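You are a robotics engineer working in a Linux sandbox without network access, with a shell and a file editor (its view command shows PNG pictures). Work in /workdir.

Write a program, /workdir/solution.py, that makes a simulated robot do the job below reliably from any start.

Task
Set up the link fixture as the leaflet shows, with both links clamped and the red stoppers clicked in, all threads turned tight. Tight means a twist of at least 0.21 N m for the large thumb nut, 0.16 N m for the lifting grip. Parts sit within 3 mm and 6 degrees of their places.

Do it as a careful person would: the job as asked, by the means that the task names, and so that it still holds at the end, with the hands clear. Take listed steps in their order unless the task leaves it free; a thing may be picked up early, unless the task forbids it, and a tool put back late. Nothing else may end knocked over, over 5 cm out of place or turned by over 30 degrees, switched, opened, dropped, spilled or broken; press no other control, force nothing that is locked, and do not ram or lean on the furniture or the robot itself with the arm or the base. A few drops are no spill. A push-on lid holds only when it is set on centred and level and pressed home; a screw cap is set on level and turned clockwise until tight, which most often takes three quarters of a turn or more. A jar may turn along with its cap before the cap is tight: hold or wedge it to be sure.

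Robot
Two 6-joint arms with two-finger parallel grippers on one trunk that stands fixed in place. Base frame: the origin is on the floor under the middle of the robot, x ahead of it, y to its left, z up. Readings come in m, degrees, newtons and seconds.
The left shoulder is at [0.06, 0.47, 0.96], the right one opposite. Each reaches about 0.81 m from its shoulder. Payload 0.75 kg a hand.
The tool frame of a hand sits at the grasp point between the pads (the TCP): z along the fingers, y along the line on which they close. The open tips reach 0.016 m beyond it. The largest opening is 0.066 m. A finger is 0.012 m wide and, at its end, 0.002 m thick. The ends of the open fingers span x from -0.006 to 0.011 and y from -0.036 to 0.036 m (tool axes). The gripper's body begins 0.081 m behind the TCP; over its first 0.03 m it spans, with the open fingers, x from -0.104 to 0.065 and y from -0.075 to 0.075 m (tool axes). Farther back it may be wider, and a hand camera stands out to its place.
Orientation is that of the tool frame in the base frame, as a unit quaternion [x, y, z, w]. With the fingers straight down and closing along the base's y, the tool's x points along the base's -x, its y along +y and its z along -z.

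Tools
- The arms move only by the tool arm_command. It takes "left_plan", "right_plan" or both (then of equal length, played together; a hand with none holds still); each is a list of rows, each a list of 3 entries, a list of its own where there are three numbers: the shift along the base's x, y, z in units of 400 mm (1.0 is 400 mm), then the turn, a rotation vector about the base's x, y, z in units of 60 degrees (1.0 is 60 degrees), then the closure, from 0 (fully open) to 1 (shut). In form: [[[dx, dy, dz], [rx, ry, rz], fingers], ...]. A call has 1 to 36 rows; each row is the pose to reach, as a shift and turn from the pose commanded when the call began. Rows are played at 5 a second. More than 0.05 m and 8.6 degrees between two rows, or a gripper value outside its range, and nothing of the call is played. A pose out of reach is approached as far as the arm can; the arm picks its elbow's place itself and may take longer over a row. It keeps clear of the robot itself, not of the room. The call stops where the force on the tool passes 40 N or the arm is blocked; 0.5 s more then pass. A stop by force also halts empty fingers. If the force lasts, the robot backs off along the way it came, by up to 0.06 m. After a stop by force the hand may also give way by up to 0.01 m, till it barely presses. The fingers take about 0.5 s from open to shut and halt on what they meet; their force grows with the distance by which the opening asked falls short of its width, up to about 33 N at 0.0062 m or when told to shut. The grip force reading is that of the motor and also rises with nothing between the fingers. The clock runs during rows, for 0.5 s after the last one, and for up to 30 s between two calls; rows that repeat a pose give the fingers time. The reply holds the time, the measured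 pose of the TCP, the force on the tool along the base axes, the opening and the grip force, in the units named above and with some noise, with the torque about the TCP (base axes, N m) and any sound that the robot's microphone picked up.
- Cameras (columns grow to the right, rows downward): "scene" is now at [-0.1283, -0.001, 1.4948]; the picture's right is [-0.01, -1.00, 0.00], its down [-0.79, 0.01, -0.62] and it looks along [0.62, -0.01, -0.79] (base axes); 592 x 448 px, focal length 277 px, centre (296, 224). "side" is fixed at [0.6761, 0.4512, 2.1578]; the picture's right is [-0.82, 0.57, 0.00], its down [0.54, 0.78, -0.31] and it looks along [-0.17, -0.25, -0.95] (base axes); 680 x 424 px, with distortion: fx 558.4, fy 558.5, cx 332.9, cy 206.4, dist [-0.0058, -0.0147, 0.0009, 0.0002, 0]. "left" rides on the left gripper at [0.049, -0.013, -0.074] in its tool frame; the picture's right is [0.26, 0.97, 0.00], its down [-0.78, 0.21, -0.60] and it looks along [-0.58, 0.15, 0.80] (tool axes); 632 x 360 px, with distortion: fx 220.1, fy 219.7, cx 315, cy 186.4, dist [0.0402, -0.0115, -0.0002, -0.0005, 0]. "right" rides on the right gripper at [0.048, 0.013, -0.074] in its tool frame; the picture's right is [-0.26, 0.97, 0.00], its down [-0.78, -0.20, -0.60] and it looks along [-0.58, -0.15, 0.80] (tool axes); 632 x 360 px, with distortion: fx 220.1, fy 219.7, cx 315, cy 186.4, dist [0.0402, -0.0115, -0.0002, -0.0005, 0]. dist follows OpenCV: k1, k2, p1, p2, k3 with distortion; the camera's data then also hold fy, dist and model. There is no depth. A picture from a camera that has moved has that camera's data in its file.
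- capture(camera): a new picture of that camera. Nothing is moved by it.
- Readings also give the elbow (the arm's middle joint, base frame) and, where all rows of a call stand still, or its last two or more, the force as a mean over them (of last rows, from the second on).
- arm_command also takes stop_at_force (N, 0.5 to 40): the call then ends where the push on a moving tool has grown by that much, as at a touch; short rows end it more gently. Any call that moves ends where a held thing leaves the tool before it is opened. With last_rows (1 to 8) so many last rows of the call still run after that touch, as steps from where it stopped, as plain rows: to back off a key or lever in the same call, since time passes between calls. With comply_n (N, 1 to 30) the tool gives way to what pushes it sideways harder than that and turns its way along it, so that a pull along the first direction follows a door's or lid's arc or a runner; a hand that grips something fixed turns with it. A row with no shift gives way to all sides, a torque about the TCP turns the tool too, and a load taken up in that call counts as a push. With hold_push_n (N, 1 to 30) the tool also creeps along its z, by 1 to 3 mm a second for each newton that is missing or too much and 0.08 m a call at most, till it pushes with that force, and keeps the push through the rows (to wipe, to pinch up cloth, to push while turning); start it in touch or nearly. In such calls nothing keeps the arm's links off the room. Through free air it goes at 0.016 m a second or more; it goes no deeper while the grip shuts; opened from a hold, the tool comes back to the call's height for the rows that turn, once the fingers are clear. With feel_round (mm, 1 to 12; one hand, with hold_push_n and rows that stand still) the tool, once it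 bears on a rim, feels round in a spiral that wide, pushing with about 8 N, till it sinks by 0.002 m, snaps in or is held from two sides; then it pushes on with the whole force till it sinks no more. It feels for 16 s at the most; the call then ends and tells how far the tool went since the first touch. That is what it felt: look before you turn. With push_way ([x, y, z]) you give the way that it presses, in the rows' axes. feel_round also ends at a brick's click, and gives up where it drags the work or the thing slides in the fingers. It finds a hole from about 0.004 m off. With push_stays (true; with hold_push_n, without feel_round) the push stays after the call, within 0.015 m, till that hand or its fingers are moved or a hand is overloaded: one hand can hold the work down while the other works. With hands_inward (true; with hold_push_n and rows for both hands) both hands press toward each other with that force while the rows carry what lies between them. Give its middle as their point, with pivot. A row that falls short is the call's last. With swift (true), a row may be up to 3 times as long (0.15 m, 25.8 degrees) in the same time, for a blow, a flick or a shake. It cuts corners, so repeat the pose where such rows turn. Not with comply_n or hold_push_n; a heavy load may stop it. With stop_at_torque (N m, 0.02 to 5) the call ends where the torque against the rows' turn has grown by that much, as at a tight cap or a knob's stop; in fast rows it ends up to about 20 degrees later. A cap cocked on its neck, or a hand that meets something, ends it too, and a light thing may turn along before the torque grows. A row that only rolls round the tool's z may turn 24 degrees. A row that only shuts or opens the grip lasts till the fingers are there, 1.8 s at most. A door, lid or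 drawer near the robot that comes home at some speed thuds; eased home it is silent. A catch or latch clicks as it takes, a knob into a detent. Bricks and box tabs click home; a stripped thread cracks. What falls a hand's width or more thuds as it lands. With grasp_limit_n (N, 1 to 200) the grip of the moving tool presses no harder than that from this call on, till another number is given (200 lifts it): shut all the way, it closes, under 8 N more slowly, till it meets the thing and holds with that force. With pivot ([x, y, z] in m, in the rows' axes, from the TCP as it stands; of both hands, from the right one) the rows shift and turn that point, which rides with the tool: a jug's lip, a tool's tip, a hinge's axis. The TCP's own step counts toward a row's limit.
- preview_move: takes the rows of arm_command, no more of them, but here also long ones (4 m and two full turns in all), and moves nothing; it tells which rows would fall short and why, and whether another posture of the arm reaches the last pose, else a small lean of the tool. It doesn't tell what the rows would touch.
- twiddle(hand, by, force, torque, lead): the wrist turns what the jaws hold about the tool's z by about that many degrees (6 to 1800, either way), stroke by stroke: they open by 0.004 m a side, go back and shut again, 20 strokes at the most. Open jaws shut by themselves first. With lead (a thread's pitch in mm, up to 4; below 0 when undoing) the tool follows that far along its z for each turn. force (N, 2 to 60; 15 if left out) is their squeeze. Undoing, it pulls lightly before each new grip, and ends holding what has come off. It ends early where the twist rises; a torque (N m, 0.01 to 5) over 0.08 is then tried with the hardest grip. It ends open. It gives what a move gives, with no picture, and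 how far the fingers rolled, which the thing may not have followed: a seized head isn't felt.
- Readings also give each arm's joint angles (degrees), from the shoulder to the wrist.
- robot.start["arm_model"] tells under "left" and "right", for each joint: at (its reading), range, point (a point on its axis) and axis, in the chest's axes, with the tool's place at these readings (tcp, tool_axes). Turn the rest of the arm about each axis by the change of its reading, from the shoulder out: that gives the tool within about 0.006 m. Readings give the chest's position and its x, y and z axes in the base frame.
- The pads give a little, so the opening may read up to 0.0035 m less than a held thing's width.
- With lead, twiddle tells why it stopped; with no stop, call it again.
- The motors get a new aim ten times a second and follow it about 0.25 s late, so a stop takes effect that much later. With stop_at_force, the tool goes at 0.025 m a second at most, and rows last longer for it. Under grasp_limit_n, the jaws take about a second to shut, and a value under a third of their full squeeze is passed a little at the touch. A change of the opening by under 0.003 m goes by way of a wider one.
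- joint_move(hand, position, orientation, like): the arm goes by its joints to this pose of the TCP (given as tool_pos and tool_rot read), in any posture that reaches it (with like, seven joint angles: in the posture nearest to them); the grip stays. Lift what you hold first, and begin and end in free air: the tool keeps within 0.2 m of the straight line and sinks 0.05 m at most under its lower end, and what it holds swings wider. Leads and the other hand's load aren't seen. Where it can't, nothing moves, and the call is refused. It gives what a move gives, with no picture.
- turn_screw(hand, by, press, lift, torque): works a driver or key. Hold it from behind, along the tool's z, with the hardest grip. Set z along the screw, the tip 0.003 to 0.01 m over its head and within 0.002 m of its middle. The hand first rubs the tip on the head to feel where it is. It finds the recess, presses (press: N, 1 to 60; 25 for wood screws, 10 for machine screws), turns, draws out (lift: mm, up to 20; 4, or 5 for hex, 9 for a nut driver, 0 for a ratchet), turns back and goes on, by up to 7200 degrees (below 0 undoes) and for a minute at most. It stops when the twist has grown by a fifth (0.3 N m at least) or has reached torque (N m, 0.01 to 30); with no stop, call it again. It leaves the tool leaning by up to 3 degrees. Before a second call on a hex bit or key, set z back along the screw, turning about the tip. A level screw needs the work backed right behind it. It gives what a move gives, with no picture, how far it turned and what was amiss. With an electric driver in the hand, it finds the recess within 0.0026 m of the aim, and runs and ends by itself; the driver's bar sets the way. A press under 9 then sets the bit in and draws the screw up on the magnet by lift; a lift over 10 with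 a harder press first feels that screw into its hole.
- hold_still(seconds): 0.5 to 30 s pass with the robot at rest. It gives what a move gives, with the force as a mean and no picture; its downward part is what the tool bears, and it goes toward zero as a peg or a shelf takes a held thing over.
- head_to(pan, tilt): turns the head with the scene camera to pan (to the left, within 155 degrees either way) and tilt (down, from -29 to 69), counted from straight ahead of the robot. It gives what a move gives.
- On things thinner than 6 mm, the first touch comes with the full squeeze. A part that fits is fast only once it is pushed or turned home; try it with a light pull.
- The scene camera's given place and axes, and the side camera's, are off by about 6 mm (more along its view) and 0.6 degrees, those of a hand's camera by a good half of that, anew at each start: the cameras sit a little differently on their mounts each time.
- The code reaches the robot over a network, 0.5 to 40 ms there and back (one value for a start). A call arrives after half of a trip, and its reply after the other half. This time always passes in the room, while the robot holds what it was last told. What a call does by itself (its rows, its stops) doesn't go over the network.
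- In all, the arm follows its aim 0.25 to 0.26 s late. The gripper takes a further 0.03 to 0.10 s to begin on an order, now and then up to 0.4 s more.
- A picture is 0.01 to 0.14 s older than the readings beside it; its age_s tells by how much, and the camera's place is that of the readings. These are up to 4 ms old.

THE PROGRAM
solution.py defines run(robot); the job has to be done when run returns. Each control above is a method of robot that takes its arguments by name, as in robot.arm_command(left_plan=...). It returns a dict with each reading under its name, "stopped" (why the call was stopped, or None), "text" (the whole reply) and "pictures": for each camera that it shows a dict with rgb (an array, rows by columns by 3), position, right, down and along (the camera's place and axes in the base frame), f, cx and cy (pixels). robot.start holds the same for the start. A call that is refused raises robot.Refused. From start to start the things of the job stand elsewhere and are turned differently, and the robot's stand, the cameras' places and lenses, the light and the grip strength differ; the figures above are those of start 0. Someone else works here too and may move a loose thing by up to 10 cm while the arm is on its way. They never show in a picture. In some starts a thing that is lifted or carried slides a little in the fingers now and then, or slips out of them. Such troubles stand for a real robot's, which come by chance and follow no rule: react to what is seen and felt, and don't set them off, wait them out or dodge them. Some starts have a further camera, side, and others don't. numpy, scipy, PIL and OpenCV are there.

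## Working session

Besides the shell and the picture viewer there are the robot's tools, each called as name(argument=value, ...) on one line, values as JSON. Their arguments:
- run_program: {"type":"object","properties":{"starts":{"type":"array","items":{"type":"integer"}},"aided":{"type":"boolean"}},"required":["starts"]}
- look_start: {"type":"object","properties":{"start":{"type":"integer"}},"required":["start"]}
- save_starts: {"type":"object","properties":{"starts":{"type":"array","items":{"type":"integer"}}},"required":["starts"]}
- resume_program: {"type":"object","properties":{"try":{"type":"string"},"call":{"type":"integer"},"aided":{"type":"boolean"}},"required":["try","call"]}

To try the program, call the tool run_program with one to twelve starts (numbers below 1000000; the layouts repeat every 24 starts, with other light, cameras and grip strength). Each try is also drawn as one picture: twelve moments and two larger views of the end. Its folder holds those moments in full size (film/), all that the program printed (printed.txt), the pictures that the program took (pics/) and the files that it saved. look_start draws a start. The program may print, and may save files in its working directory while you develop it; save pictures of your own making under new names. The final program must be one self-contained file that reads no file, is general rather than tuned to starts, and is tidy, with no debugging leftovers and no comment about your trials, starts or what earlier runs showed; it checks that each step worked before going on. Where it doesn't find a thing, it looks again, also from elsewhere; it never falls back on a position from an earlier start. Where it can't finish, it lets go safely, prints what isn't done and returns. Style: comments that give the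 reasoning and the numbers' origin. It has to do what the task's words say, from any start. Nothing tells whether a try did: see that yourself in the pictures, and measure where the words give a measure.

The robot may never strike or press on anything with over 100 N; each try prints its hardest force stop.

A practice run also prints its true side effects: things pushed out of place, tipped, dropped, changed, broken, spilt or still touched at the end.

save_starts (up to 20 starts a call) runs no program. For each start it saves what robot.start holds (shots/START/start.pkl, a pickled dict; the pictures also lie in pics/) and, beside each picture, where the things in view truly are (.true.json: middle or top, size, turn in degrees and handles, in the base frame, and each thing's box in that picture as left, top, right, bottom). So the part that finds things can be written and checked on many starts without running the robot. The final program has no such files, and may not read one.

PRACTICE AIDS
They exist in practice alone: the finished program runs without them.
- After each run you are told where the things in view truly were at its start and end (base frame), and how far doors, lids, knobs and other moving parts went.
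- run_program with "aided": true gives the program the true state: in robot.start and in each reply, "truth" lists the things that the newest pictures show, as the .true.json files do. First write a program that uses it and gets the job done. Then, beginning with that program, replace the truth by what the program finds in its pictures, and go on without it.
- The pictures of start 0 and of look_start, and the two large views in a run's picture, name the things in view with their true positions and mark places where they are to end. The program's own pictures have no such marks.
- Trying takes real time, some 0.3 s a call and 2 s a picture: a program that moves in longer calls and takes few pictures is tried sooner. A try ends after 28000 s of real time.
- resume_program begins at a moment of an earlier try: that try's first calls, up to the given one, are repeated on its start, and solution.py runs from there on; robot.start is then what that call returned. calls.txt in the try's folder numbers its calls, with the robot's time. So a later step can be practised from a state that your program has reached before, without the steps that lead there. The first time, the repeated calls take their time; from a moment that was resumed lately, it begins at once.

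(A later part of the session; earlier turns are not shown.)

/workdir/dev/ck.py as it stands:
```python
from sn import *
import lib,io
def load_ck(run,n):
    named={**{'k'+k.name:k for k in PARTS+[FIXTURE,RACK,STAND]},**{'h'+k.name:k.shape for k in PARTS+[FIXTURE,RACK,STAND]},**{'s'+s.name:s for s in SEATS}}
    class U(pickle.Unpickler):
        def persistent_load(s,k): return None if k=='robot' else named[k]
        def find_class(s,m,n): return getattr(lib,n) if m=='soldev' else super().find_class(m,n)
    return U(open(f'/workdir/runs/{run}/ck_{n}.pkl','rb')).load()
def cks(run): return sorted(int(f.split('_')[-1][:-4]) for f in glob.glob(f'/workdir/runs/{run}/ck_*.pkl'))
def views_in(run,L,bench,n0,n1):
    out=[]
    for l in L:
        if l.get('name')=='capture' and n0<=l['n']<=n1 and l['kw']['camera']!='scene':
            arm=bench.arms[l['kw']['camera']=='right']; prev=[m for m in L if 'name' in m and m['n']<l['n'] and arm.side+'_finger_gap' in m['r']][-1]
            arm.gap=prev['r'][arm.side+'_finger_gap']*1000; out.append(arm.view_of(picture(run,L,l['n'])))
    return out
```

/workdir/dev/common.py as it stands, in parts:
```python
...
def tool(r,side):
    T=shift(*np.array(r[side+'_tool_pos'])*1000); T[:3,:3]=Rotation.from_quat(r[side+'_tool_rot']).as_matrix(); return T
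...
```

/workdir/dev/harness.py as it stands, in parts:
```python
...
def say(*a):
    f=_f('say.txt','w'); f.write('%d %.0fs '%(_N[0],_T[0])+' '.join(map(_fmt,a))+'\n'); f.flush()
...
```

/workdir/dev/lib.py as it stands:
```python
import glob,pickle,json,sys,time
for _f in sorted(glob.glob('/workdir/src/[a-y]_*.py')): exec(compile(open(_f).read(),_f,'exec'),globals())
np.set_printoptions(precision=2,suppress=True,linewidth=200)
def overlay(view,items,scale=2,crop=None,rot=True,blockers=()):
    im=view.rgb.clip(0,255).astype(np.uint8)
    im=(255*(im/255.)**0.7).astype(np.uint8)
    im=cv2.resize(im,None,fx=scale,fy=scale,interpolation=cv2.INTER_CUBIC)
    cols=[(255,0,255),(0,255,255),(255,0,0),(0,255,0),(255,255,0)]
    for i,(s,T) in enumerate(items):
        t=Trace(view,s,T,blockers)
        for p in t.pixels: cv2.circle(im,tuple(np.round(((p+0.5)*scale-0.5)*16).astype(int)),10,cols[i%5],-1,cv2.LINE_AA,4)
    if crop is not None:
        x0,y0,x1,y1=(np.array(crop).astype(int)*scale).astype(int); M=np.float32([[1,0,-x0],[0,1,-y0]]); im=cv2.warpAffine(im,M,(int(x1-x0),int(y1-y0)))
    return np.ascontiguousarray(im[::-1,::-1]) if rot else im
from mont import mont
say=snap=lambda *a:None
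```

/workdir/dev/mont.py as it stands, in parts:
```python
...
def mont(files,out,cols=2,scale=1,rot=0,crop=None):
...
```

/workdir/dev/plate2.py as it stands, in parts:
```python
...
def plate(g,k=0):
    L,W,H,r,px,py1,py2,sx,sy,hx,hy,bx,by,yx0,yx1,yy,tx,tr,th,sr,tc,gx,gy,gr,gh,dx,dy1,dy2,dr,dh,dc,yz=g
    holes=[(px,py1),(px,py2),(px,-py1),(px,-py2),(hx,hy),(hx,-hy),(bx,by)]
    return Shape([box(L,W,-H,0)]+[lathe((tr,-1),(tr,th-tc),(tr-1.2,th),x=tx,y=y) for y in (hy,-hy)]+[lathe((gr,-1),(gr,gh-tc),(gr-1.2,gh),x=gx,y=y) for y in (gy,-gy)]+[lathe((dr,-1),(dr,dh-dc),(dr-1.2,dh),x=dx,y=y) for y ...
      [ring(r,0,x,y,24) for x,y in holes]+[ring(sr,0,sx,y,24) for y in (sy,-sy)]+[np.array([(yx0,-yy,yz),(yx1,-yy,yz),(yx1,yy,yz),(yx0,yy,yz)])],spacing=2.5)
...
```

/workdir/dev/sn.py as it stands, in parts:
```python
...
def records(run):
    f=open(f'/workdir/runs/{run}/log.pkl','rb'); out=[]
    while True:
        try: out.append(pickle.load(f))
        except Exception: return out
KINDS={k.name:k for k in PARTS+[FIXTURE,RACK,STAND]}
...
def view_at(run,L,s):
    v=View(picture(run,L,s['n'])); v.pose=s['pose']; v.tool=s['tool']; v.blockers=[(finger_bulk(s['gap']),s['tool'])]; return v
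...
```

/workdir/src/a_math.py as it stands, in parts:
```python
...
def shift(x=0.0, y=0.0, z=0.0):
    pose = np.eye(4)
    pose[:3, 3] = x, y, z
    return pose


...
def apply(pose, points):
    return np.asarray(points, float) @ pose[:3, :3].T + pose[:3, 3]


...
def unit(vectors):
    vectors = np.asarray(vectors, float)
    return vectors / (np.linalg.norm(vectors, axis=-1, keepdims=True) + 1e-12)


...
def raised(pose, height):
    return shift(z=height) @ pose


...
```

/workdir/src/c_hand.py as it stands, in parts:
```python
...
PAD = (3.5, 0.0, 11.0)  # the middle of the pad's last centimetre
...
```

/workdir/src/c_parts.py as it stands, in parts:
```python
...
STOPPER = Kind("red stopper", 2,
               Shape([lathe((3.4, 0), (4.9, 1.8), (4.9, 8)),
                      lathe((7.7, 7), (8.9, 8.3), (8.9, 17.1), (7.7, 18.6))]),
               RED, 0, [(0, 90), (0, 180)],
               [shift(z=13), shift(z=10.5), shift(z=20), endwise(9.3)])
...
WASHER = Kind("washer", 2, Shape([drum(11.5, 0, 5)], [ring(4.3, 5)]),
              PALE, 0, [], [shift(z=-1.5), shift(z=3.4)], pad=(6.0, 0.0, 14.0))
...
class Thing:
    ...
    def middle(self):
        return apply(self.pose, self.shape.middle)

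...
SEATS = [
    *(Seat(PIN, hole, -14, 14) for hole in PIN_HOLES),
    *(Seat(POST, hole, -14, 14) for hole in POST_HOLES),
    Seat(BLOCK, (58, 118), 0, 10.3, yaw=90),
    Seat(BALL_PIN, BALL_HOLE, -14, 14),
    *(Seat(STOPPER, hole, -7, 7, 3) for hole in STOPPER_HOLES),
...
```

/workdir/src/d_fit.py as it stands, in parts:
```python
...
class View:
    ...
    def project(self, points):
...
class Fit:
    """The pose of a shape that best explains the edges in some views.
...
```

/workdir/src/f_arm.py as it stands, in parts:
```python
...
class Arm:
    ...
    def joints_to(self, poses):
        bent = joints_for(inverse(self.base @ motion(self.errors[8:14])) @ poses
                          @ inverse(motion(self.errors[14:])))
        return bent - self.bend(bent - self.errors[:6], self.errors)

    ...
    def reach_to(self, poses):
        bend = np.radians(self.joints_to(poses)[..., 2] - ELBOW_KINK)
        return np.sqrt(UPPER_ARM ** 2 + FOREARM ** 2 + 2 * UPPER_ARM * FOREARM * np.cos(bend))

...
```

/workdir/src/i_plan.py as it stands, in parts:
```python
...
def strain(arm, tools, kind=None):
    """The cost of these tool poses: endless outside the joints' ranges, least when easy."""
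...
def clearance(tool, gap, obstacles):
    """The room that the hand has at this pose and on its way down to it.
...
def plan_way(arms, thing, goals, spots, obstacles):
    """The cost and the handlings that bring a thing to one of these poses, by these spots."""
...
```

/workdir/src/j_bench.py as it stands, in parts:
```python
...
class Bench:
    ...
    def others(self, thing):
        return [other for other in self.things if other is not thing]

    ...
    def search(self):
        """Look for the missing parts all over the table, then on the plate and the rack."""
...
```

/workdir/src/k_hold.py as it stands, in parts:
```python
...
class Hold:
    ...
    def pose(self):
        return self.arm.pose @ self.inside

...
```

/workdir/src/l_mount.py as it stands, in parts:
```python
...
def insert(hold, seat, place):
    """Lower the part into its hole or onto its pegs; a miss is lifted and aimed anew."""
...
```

View /workdir/pics/a.png

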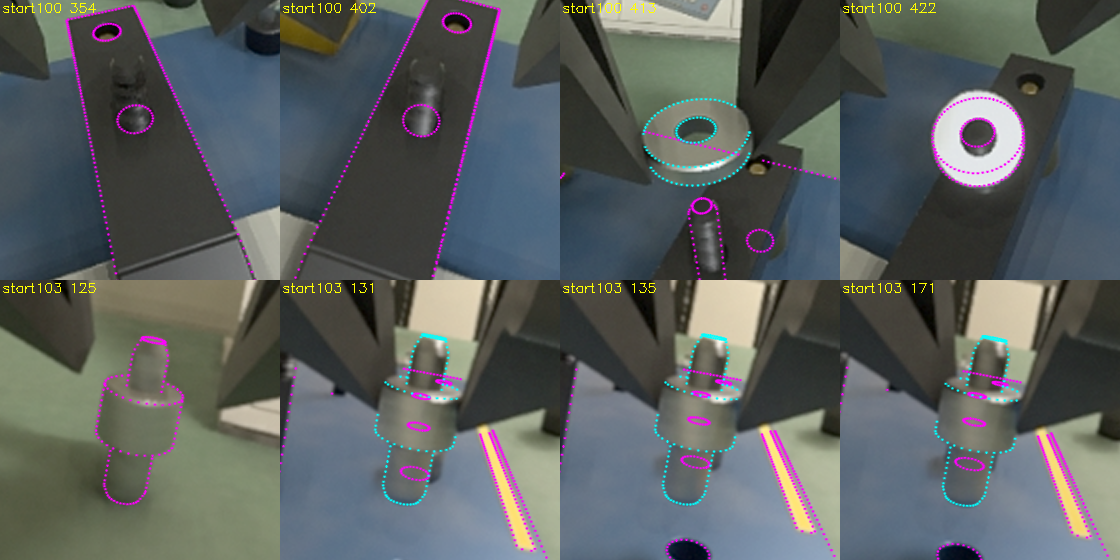

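```bash
cd /workdir/dev; export OMP_NUM_THREADS=1; cat ../src/d_fit.py | sed -n 60,177p; cat > /tmp/t2.py <<'EOF'
import sys; sys.path.insert(0,'/workdir/dev')
from sn import *
run='028_start103'; L=records(run)
for n in (123,125,128,131,135,171):
    s=[l for l in L if 'snap' in l and l['n']==n and l['snap'] in('held','refit')][-1]; v=view_at(run,L,s); k,p=s['items'][0]; sh=KINDS[k].shape
    ray=unit(apply(p,sh.middle)-v.pose[:3,3]); out=[]
    for d in range(-15,16,3):
        g=shift(*d*ray)@p; f=Fit(sh,[v],g,shift(*apply(g,sh.middle)),(0.5,0.5,0.5,1,1,1)); out.append(f.match)
    f=Fit(sh,[v],p,shift(*apply(p,sh.middle)),(8,8,8,3,3,3))
    print(n,ray,np.array(out),f.match,f.step)
EOF
python /tmp/t2.py
```

```text
    def covered(self, things, grow=0):
        """The mask of the pixels that these (shape, pose) pairs cover."""
        mask = np.zeros(self.rgb.shape[:2], np.uint8)
        for shape, pose in things:
            for piece in shape.pieces:
                corners = self.project(apply(pose, piece)).clip(-2e4, 2e4)
                cv2.fillConvexPoly(mask, cv2.convexHull(np.int32(corners * 16)), 1, shift=4)
        return cv2.dilate(mask, np.ones((2 * grow + 1,) * 2)) > 0

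    def shows(self, points, blockers=(), margin=1.0):
        pixels = self.project(points)
        seen = np.all((pixels > 3) & (pixels < self.size - 4), axis=1)
        for shape, pose in [*self.blockers, *blockers]:
            back = inverse(pose)
            seen[seen] = ~shape.hides(apply(back, points[seen]), apply(back, self.pose[:3, 3]),
                                      margin)
        return seen

    def slope_across(self, pixels, normals):
        """The colour slope across each edge point's normal, and along its edge."""
        dx, dy = (sample(slope, pixels) / 32 for slope in self.slopes)
        nx, ny = normals[:, :1, None], normals[:, 1:, None]
        return (np.linalg.norm(dx * nx + dy * ny, axis=-1),
                np.linalg.norm(dy * nx - dx * ny, axis=-1))


class Trace:
    """The edges of a shape in a given pose, as a view should show them."""

    def __init__(self, view, shape, pose, blockers=()):
        seen = shape.edges_seen(apply(inverse(pose), view.pose[:3, 3]))
        free = view.shows(apply(pose, shape.points[seen]), blockers)
        self.share = free.mean() if len(free) else 0.0
        self.view, numbers = view, seen[free]
        self.local = shape.points[numbers]
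        self.pixels = view.project(apply(pose, self.local))

        def drawn(directions):
            moved = apply(pose, self.local + 0.01 * directions[numbers])
            return (view.project(moved) - self.pixels) * 100

        along = drawn(shape.tangents)
        normals = unit(along)[:, ::-1] * (1, -1)
        outward = np.sum(normals * drawn(shape.outward), axis=1) > 0
        self.normals = np.where(outward[:, None], normals, -normals)
        # Blur ties neighbouring pixels together: 3 px of edge make one measurement.
        length = np.linalg.norm(along, axis=1) * shape.lengths[numbers]
        self.weights = np.minimum(length / 3, 1)

    def strength(self, offsets):
        """How clear an edge lies at these pixel offsets from each point (0 to 1); its slope."""
        across, along = self.view.slope_across(self.pixels[:, None] + offsets, self.normals)
        clear = np.maximum(across - along, 0) ** 2
        return clear / (clear + sample(self.view.faint, self.pixels[:, None]) ** 2), across

    def nearest_edges(self, reach):
        """For each point, how far along its normal the likeliest edge lies, and how clear."""
        steps = np.arange(-np.ceil(4 * reach) - 1, np.ceil(4 * reach) + 2) / 2
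        clear, slope = self.strength(steps[None, :, None] * self.normals[:, None])
        before, here, after = slope[:, :-2], slope[:, 1:-1], slope[:, 2:]
        clear = clear[:, 1:-1] * ((here >= before) & (here > after))
        liking = clear * np.sqrt(here) * np.exp(-0.5 * (steps[1:-1] / reach) ** 2)
        best = np.arange(len(clear)), liking.argmax(1)
        bend = np.maximum(2 * here[best] - before[best] - after[best], 1e-6)
        fine = np.clip(0.25 * (after[best] - before[best]) / bend, -0.25, 0.25)
        return steps[1:-1][best[1]] + fine, clear[best]


class Fit:
    """The pose of a shape that best explains the edges in some views.

    The pose may differ from guess by about sigma: three shifts and three turns in the
    axes of frame. Results: pose; match, the share of the visible edges that were found;
    seen, how many measurements that makes; share, how much of the shape was in sight,
    summed over the views.
    """

    EDGE_NOISE = 0.5  # px; the scatter of edges round a true pose, with room for their bias

    def __init__(self, shape, views, guess, frame, sigma, blockers=(), start=None,
                 reaches=(3, 2, 1.4, 1, 0.8, 0.8)):
        prior = np.diag(1 / np.square(np.asarray(sigma, float)))
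        within = inverse(frame) @ guess
        self.step = np.zeros(6)
        if start is not None:
            self.step = step_of(inverse(frame) @ start @ inverse(within))
        self.pose = frame @ motion(self.step) @ within
        self.match = self.seen = self.share = 0.0
        for reach in reaches:
            traces = [Trace(view, shape, self.pose, blockers) for view in views]
            traces = [trace for trace in traces if len(trace.local) >= 5]
            if not traces:
                self.match = self.seen = 0.0
                return
            nudged = [frame @ motion(self.step + 0.01 * way) @ within for way in np.eye(6)]
            rates = np.vstack([self.rates(trace, nudged) for trace in traces])
            gaps, clear = np.hstack([trace.nearest_edges(reach) for trace in traces])
            weights = np.hstack([trace.weights for trace in traces])
            left = gaps
            for _ in range(4):
                trust = weights * clear / (1 + (left / reach) ** 2) ** 2
                information = rates.T * trust @ rates / self.EDGE_NOISE ** 2
                pull = rates.T * trust @ gaps / self.EDGE_NOISE ** 2
                change = np.linalg.solve(information + prior, pull - prior @ self.step)
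                left = gaps - rates @ change
            self.step = self.step + change
            self.pose = frame @ motion(self.step) @ within
            self.seen = np.sum(weights * clear * np.exp(-0.5 * (left / 0.8) ** 2))
            self.match = self.seen / weights.sum()
            self.share = sum(trace.share for trace in traces)

    @staticmethod
    def rates(trace, nudged):
        moved = trace.view.project(np.array([apply(pose, trace.local) for pose in nudged]))
        return np.sum((moved - trace.pixels) * trace.normals, axis=2).T * 100


123 [ 0.79 -0.08 -0.61] [0.35 0.39 0.44 0.47 0.49 0.5  0.49 0.49 0.48 0.47 0.46] 0.4989918316885214 [-0.18  0.    0.23 -0.1  -0.87 -0.19]
125 [ 0.93 -0.06 -0.36] [0.18 0.23 0.31 0.41 0.56 0.57 0.52 0.39 0.34 0.31 0.27] 0.5822270933667233 [-1.08  0.08  0.31 -0.05 -1.41 -1.65]
128 [ 0.96 -0.08 -0.28] [0.19 0.22 0.36 0.45 0.55 0.55 0.52 0.43 0.38 0.32 0.34] 0.5620229543273088 [-1.08  0.08  0.65  0.36  2.2  -0.75]
131 [-0.03 -0.95 -0.3 ] [0.19 0.29 0.37 0.46 0.61 0.64 0.59 0.5  0.46 0.41 0.35] 0.6409060528754906 [ 0.01  0.34  0.16  0.56 -0.09 -0.38]
135 [-0.03 -0.96 -0.27] [0.16 0.27 0.38 0.46 0.61 0.66 0.62 0.53 0.42 0.38 0.34] 0.6552840930302188 [ 0.01  0.48  0.22  0.61 -0.11 -0.14]
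171 [-0.04 -0.96 -0.27] [0.16 0.28 0.38 0.44 0.6  0.64 0.61 0.5  0.42 0.34 0.32] 0.6403451207061231 [ 0.01  0.37  0.17  0.98 -0.1   0.13]
```

```bash
cd /workdir; awk '$1>=131 && $1<=173' runs/028_start103/say.txt | grep -e miss| cut -c1-130; cat > /tmp/t3.py <<'EOF'
import sys; sys.path.insert(0,'/workdir/dev')
from sn import *
run='028_start103'; L=records(run)
for l in L:
    if 'r' in l and l['n'] in (130,132,133,136,137) and l['name']!='capture': r=l['r']; print(l['n'],r['left_joint angles'],r['left_force'],r['left_torque'],r['left_tool_pos'])
EOF
python /tmp/t3.py; cd dev; rm -f ../pics/a.png; timeout 100 python sn.py 0 1 028_start103:135,171
```

```text
132 234s miss [1.0 .03 1.1] [.18 .59 .18] 1.70
133 236s miss [2.8 .10 7.5] [-.34 .56 -.27] 8.30
136 240s miss [.49 1.0 -.60] [.06 -1.1 .13] 1.20
137 242s miss [3.4 -.90 7.4] [-.18 -2.1 .37] 6.30
140 246s miss [.76 1.0 1.1] [.68 -1.7 1.0] 0.80
141 248s miss [2.0 -.89 7.3] [.30 -2.7 .56] 7.10
144 252s miss [-1.2 -.24 -2.0] [.53 -.45 -.05] 0.90
145 254s miss [2.8 -.81 7.3] [1.1 -.22 .74] 8.70
148 259s miss [.75 1.7 -.07] [-.26 -1.3 -.51] 1.40
149 260s miss [3.0 -1.3 7.3] [-.63 -3.0 -.48] 8.10
152 265s miss [-.67 1.5 -2.0] [.39 -.49 .35] 1.50
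153 266s miss [1.7 -1.2 7.1] [.73 -2.0 1.1] 8.70
156 271s miss [-.14 -1.9 1.7] [.17 -.85 .12] 1.20
157 273s miss [2.9 .55 7.2] [.24 1.1 -.56] 8.00
160 277s miss [-.16 .92 -1.1] [-.11 -1.6 .82] 2.20
161 279s miss [2.4 -1.3 7.7] [-.03 -2.5 1.2] 5.60
164 283s miss [1.6 1.4 1.1] [.91 -.33 .67] 0.70
165 285s miss [4.0 -1.0 7.3] [.13 -1.7 .23] 7.80
168 289s miss [-.94 3.0 -1.1] [.30 .04 -.09] 1.00
169 291s miss [2.4 -.94 7.6] [.78 -3.0 .36] 8.70
172 296s miss [1.6 -1.5 .88] [.37 -1.6 .51] 0.30
173 297s miss [2.5 -.66 7.5] [-.43 -.08 .16] 8.60
130 [15.8, 46.0, 0.0, 80.2, 51.5, 65.1, -116.0] [1.4, -0.7, 0.7] [0.01, 0.03, -0.06] [0.5032, 0.1976, 0.8081]
132 [15.7, 47.0, 0.0, 80.6, 52.1, 64.2, -117.3] [0.5, -0.5, 1.7] [0.0, 0.08, -0.11] [0.502, 0.1985, 0.7972]
133 [15.5, 47.7, 0.0, 81.1, 53.2, 63.5, -118.9] [-0.4, 0.8, 8.3] [-0.03, 0.14, -0.11] [0.5019, 0.1988, 0.7912]
136 [15.1, 47.5, 0.0, 80.9, 53.6, 64.8, -119.1] [-1.2, 0.7, 1.2] [0.03, 0.03, -0.06] [0.5016, 0.2005, 0.7955]
137 [15.1, 48.2, 0.0, 81.0, 54.7, 64.3, -120.3] [0.4, 1.7, 6.3] [0.03, 0.03, -0.05] [0.502, 0.1986, 0.7911]
```

View /workdir/pics/a.png

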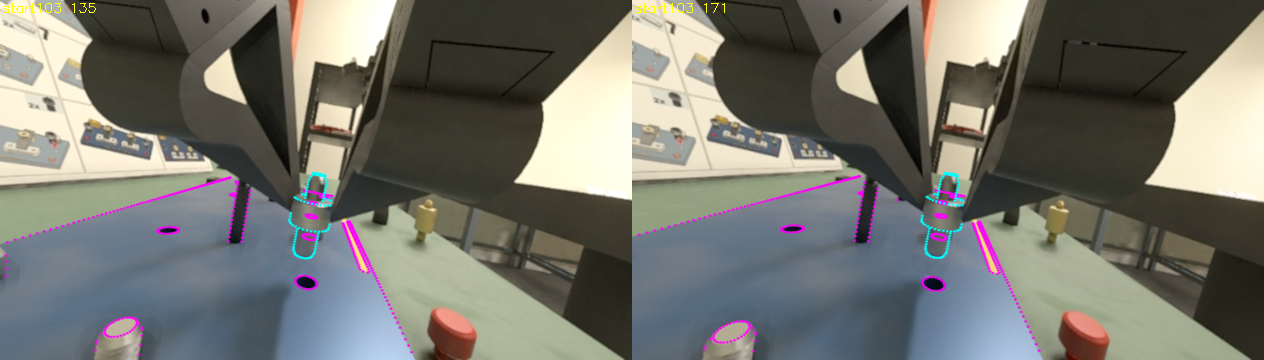

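```bash
cd /workdir; cat > dev/probes.py <<'EOF'
import glob,re,sys,collections,numpy as np
rows=[]
for f in sorted(glob.glob('/workdir/runs/0[2-9]*/say.txt')):
    if int(f.split('/')[-2][:3])<int(sys.argv[1]): continue
    cur=None; miss=None
    for l in open(f):
        w=l.split(' ',2)
        if len(w)<3: continue
        t=w[2]
        if t.startswith('== '):
            m=re.findall(r"\('(\w+)', (-?[\d.]+)\)",t)
            cur=dict(run=f.split('/')[-2],n=w[0],kind=re.match(r'== ([a-z ]+)',t)[1].strip(),lean=float(m[-1][1]) if m else 0,p=[],m=[]); rows.append(cur)
        elif t.startswith('miss'): miss=[float(x) for x in re.search(r'\[(.*?)\]',t)[1].split()]
        elif t.startswith('probe') and cur: cur['p'].append(float(t.split()[1])); cur['m'].append(miss)
rows=[r for r in rows if r['p']]
print(len(rows),collections.Counter(len(r['p']) for r in rows))
for lo,hi in ((-180,14),(15,24),(25,34),(35,41),(42,52),(53,180)):
    s=[r for r in rows if lo<=r['lean']<=hi]; print(lo,hi,len(s),sorted(collections.Counter(len(r['p']) for r in s).items()))
for k in sorted({r['kind'] for r in rows}):
    s=[r for r in rows if r['kind']==k]; print(k,len(s),sorted(collections.Counter(len(r['p']) for r in s).items()))
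for r in rows:
    if len(r['p'])>2: print(r['run'],r['n'],r['kind'],r['lean'],r['p'][:7])
EOF
python dev/probes.py 21
```

```text
601 Counter({1: 530, 2: 32, 3: 20, 4: 4, 9: 4, 6: 4, 11: 4, 10: 3})
-180 14 61 [(1, 46), (2, 5), (3, 1), (6, 3), (9, 1), (10, 3), (11, 2)]
15 24 225 [(1, 210), (2, 6), (3, 5), (4, 1), (9, 3)]
25 34 178 [(1, 158), (2, 10), (3, 7), (4, 2), (11, 1)]
35 41 71 [(1, 65), (2, 6)]
42 52 66 [(1, 51), (2, 5), (3, 7), (4, 1), (6, 1), (11, 1)]
53 180 0 []
datum ball pin 23 [(1, 20), (3, 1), (4, 1), (6, 1)]
heel post 70 [(1, 59), (2, 6), (3, 5)]
lifting grip 39 [(1, 38), (9, 1)]
link 75 [(1, 55), (2, 6), (3, 4), (6, 2), (9, 2), (10, 3), (11, 3)]
locating pin 151 [(1, 137), (2, 8), (3, 3), (4, 2), (11, 1)]
red stopper 69 [(1, 67), (2, 1), (9, 1)]
setting block 28 [(1, 28)]
strap 56 [(1, 50), (2, 2), (3, 2), (4, 1), (6, 1)]
thumb nut 38 [(1, 35), (2, 2), (3, 1)]
washer 52 [(1, 41), (2, 7), (3, 4)]
021_start26 281 link 20.0 [-0.44, -0.6, -7.57]
021_start26 427 washer 25.0 [-2.39, -1.95, -2.21]
021_start26 456 washer 47.5 [-0.4, -0.34, -1.35]
021_start26 602 thumb nut 42.5 [-0.39, -0.6, -1.8]
021_start28 69 locating pin 15.0 [-0.56, -0.54, -3.99]
021_start28 403 strap 20.0 [-1.16, -0.81, -1.14, -7.02]
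021_start33 184 heel post 25.0 [-1.33, -1.29, -5.98]
021_start36 229 datum ball pin 30.0 [-0.51, -0.73, 0.29, -1.35]
021_start38 784 lifting grip 20.0 [9.13, 9.04, 8.82, 8.3, 8.41, 9.53, 9.23]
021_start49 105 locating pin 30.0 [-1.27, -1.56, -0.67, -1.46]
022_start27 285 link 20.0 [-0.31, -0.14, -2.65]
022_start35 304 datum ball pin 42.5 [0.36, 0.3, -0.54, 0.39, 0.27, -6.84]
022_start35 409 link 0.0 [1.13, 0.93, 1.4, 1.26, 1.44, -0.62, 0.8]
022_start35 483 link 25.0 [1.95, 2.42, 2.24, 2.96, 2.37, 1.72, 3.06]
022_start35 581 link 15.0 [0.83, 1.46, 0.6, 1.55, 0.88, -0.28, 1.45]
022_start35 642 link 10.0 [2.56, 2.72, 0.51, 1.64, 2.51, 0.77, 2.18]
022_start35 719 link 0.0 [1.9, 1.45, 1.55, 1.91, 1.61, 1.87, 2.01]
022_start35 795 link 5.0 [1.38, 0.9, 0.88, 1.1, 0.52, -1.47]
022_start35 844 link -30.0 [-0.05, -0.57, -0.47, 0.28, -0.13, 1.31, 0.04]
022_start35 920 link -5.0 [1.25, 1.28, 1.12, 0.9, 0.85, 0.85, 1.54]
022_start35 996 link -5.0 [-0.02, 1.03, 0.93, 1.25, -0.54, -2.67]
022_start35 1043 link -25.0 [0.98, 0.18, -0.58, 0.51, 0.29, 1.36, 0.09]
022_start39 243 red stopper 20.0 [-0.88, -2.62, -2.84, -2.77, -1.38, -2.35, -2.65]
022_start55 121 locating pin 45.0 [0.24, 0.53, 0.41, -6.08]
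022_start55 235 datum ball pin 42.5 [-0.58, -0.31, -3.02]
022_start61 452 strap 30.0 [-0.03, 0.07, -7.92]
025_start67 1187 strap -15.0 [-1.15, -0.99, -1.02, -0.82, -1.01, -4.15]
025_start69 881 strap 30.0 [-6.64, -1.01, -7.65]
025_start71 162 locating pin 50.0 [-0.58, 0.05, -2.96]
025_start71 425 link 20.0 [-0.57, -0.11, -7.22]
025_start80 161 heel post 30.0 [-0.83, -0.95, -2.87]
026_start75 246 heel post -50.0 [-2.19, -1.93, -5.14]
026_start83 224 heel post 50.0 [1.76, 2.0, -5.8]
026_start83 503 washer 42.5 [-0.93, -1.09, -2.42]
028_start103 121 locating pin 47.5 [1.0, 0.95, 0.8, 0.84, 0.87, 0.6, 0.77]
028_start108 138 heel post 42.5 [-0.28, -0.17, -2.86]
028_start111 399 washer 25.0 [-2.18, -1.81, -2.47]
028_start96 69 locating pin 25.0 [-0.57, -0.54, -0.9]
028_start96 340 link 20.0 [-1.21, 0.05, -1.09]
```

```bash
cd /workdir; grep -e "== " -e early runs/028_start105/say.txt | cut -c1-150 | tail -12; awk '$1>=385' runs/028_start105/say.txt | grep -v offer | cut -c1-130; cd dev; rm -f ../pics/a.png; timeout 100 python sn.py 80 2 028_start105:395,397,397-,407
```

```text
212 358s == setting block 3.58 [('left', 30.0)] [370.1 11.2 752.7]
237 414s == setting block 12.47 [('right', 100.0), ('left', 50.0)] [382.5 -44.7 752.7]
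264 467s == setting block 8.11 [('left', 50.0)] [361.8 -10.1 752.7]
285 530s == setting block 10.86 [('left', 100.0), ('left', 50.0)] [419.8 46.1 752.8]
309 580s == setting block 7.79 [('left', 50.0)] [361.7 229.9 752.7]
329 618s == datum ball pin 5.45 [('left', 15.0), ('right', 25.0)] [492.4 430.8 765.9]
345 643s == datum ball pin 2.94 [('right', 25.0)] [371.7 77.6 765.4]
363 673s == red stopper 4.43 [('left', 40.0)] [711.7 391.8 749.5]
389 726s == red stopper 21.24 [('right', -45.0), ('left', 15.0)] [659.6 -48.3 750.0]
407 764s == red stopper inf [] [664.8 -52.3 749.9]
407 764s NOTE early False
407 764s == red stopper inf [] [664.8 -52.3 749.9]
386 722s miss [1.1 -1.1 -1.4] [-.82 1.3 .89] 2.80
387 723s TEXT None ['heard: snap']
387 723s pressed [1.5 -.17 -4.2] [-6.9 -5.7 11.2]
389 726s == red stopper 21.24 [('right', -45.0), ('left', 15.0)] [659.6 -48.3 750.0]
392 736s refit 0.57 0.58 [.49 .45 -.24]
394 740s refit 0.61 0.68 [-.06 -.29 1.1]
395 742s miss [2.2 2.6 1.2] [-.40 3.7 1.5] 3.00
395 742s NOTE again [.36 3.4 1.2]
397 744s refit 0.31 0.32 [-1.9 -1.8 1.3]
398 746s miss [2.5 -.63 -1.8] [-.88 1.5 .80] 8.10
399 748s closed 11.00 17.80 [.75 -.36 -3.2]
399 748s TROUBLE the fingers didn't close on the red stopper
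407 764s inspect [658.2 -49.9] ['red stopper']
407 764s sides red stopper [.63 .21]
407 764s found red stopper [664.8 -52.3 749.9] 89.93 98.25 [1.5 1.5]
407 764s == red stopper inf [] [664.8 -52.3 749.9]
407 764s NOTE early False
407 764s == red stopper inf [] [664.8 -52.3 749.9]
410 773s end wall 1090.08
```

View /workdir/pics/a.png

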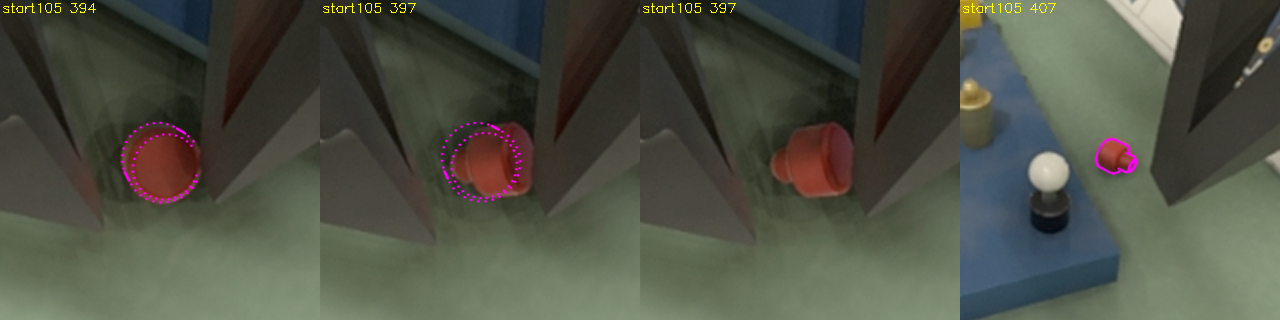

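```bash
cd /workdir; grep -h -e "== red" -e early runs/*_start33/say.txt runs/*_start9/say.txt runs/*_start57/say.txt 2>/dev/null| cut -c1-150 | tail; cat > /tmp/t4.py <<'EOF'
import sys; sys.path.insert(0,'/workdir/dev')
from ck import *
run='028_start105'
for n in cks(run):
    b=load_ck(run,n); t=[t for t in b.loose if t.kind is STOPPER and t.middle[1]<0][0]
    c,ch=plan_way(b.arms,t,[t.pose],[],b.others(t))
    if ch:
        h=ch[0]; tool=h.pose@h.grasp.tool; a=h.grasp.arm
        print(n,sum(bool(x.seat) for x in b.things),'%.1f'%((c-2.5)/2),a.side,h.grasp.lean,'grip z %.1f'%apply(h.grasp.tool,PAD)[2],'room %.1f'%clearance(tool,24,b.others(t)),'strain %.1f'%strain(a,tool[None])[0],a.joints_to(tool),'%.0f'%a.reach_to(tool))
EOF
OMP_NUM_THREADS=1 timeout 300 python /tmp/t4.py
```

```text
281 482s == red stopper 4.30 [('left', 40.0)] [715.6 382.8 749.5]
300 519s == red stopper 22.68 [('right', 50.0), ('left', 15.0)] [663.6 -57.4 750.1]
317 551s == red stopper 2.50 [('left', 15.0)] [419.4 149.6 750.2]
69 0 10.7 right -45.0 grip z 20.0 room 2.0 strain 7.2 [ 33.65  69.54  40.27  10.47  28.35 162.55] 586
87 1 10.7 right -45.0 grip z 20.0 room 2.0 strain 7.2 [ 33.65  69.54  40.27  10.47  28.35 162.55] 586
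104 2 10.7 right -45.0 grip z 20.0 room 2.0 strain 7.2 [ 33.65  69.54  40.27  10.47  28.35 162.55] 586
122 3 10.7 right -45.0 grip z 20.0 room 2.0 strain 7.2 [ 33.65  69.54  40.27  10.47  28.35 162.55] 586
139 4 10.7 right -45.0 grip z 20.0 room 2.0 strain 7.2 [ 33.65  69.54  40.27  10.47  28.35 162.55] 586
155 4 10.7 right -45.0 grip z 20.0 room 2.0 strain 7.2 [ 33.65  69.54  40.27  10.47  28.35 162.55] 586
175 5 10.7 right -45.0 grip z 20.0 room 2.0 strain 7.2 [ 33.65  69.54  40.27  10.47  28.35 162.55] 586
195 6 10.7 right -45.0 grip z 20.0 room 2.0 strain 7.2 [ 33.65  69.54  40.27  10.47  28.35 162.55] 586
212 6 10.7 right -45.0 grip z 20.0 room 2.0 strain 7.2 [ 33.65  69.54  40.27  10.47  28.35 162.55] 586
237 6 10.7 right -45.0 grip z 20.0 room 2.0 strain 7.2 [ 33.65  69.54  40.27  10.47  28.35 162.55] 586
264 6 10.7 right -45.0 grip z 20.0 room 2.0 strain 7.2 [ 33.65  69.54  40.27  10.47  28.35 162.55] 586
285 6 10.7 right -45.0 grip z 20.0 room 2.0 strain 7.2 [ 33.65  69.54  40.27  10.47  28.35 162.55] 586
309 6 10.7 right -45.0 grip z 20.0 room 2.0 strain 7.2 [ 33.65  69.54  40.27  10.47  28.35 162.55] 586
329 7 10.7 right -45.0 grip z 20.0 room 2.0 strain 7.2 [ 33.65  69.54  40.27  10.47  28.35 162.55] 586
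345 7 10.7 right -45.0 grip z 20.0 room 2.0 strain 7.2 [ 33.65  69.54  40.27  10.47  28.35 162.55] 586
363 8 10.7 right -45.0 grip z 20.0 room 2.0 strain 7.2 [ 33.65  69.54  40.27  10.47  28.35 162.55] 586
389 9 10.7 right -45.0 grip z 20.0 room 2.0 strain 7.2 [ 33.65  69.54  40.27  10.47  28.35 162.55] 586
```

```bash
cd /workdir; awk '$1>=430 && $1<=431' runs/028_start100/say.txt | cut -c1-100 | head -20; grep -h -A4 "^[0-9]* [0-9]*s lowered" runs/028_start100/say.txt | grep -e lowered -e wigg -e seated | tail -12 | cut -c1-80; cd dev; rm -f ../pics/a.png; cat > /tmp/t5.py <<'EOF'
import sys; sys.path.insert(0,'/workdir/dev')
from ck import *
run='028_start100'; L=records(run); b=load_ck(run,402); vs=views_in(run,L,b,423,430); ims=[]
p=b.plate.pose@SEATS[14].pose
for v in vs:
    c=v.project(p[:3,3]); ims.append(overlay(v,[(WASHER.shape,p)],4,np.r_[c-40,c+40]))
mont(ims,'/workdir/pics/a.png',cols=3)
b=load_ck('028_start105',389); t=[t for t in b.loose if t.kind is STOPPER][0]
h=plan_way(b.arms,t,[t.pose],[],b.others(t))[1][0]; tool=h.pose@h.grasp.tool
for g in (24,27,32): print(g,[(o.kind.name,round(clearance(raised(tool,2),g,[o]),1)) for o in b.others(t) if clearance(tool,g,[o])<12])
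EOF
OMP_NUM_THREADS=1 python /tmp/t5.py
```

```text
430 753s inspect [492.1 -35.6] ['washer']
430 753s offer washer [491.0 -36.0 821.5] 1.00 0.55 0.40 3.00
430 753s offer washer [490.9 -36.0 821.8] 1.00 0.55 0.39 3.00
430 753s offer washer [490.8 -36.0 822.2] 1.00 0.55 0.39 3.00
430 753s offer washer [490.8 -36.0 822.6] 1.00 0.55 0.38 3.00
430 753s offer washer [592.7 43.1 742.1] 1.00 0.73 0.36 0.32
430 753s offer washer [591.4 41.4 742.6] 1.00 0.57 0.37 0.30
430 753s offer washer [555.1 -94.8 765.2] 1.00 0.85 0.41 0.46
430 753s offer washer [425.5 78.0 765.4] 1.00 0.48 0.47 0.12
418 736s wiggled 11.82
422 740s seated 0.53 [.41 -.32 13.3 .92 -.02 .06]
422 740s TROUBLE the washer at x 0, y -52 mm on the plate isn't seated
550 988s lowered 9.17
554 991s seated 0.87 [-.54 -.77 5.0 .37 -.27 -.00]
554 991s TROUBLE the washer at x 0, y -52 mm on the plate isn't seated
682 1245s lowered 8.01
686 1250s seated 0.89 [-.60 -.39 4.7 .20 -.84 -.08]
686 1250s TROUBLE the washer at x 0, y -52 mm on the plate isn't seated
815 1502s lowered 8.25
819 1506s seated 0.23 [.03 -.29 8.2 .66 -.34 -.07]
819 1506s TROUBLE the washer at x 0, y -52 mm on the plate isn't seated
24 [('plate', np.float64(3.0)), ('datum ball pin', np.float64(4.9))]
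27 [('plate', np.float64(3.0)), ('datum ball pin', np.float64(6.4)), ('heel post', np.float64(11.2))]
32 [('plate', np.float64(2.0)), ('datum ball pin', np.float64(8.9)), ('heel post', np.float64(8.7))]
```

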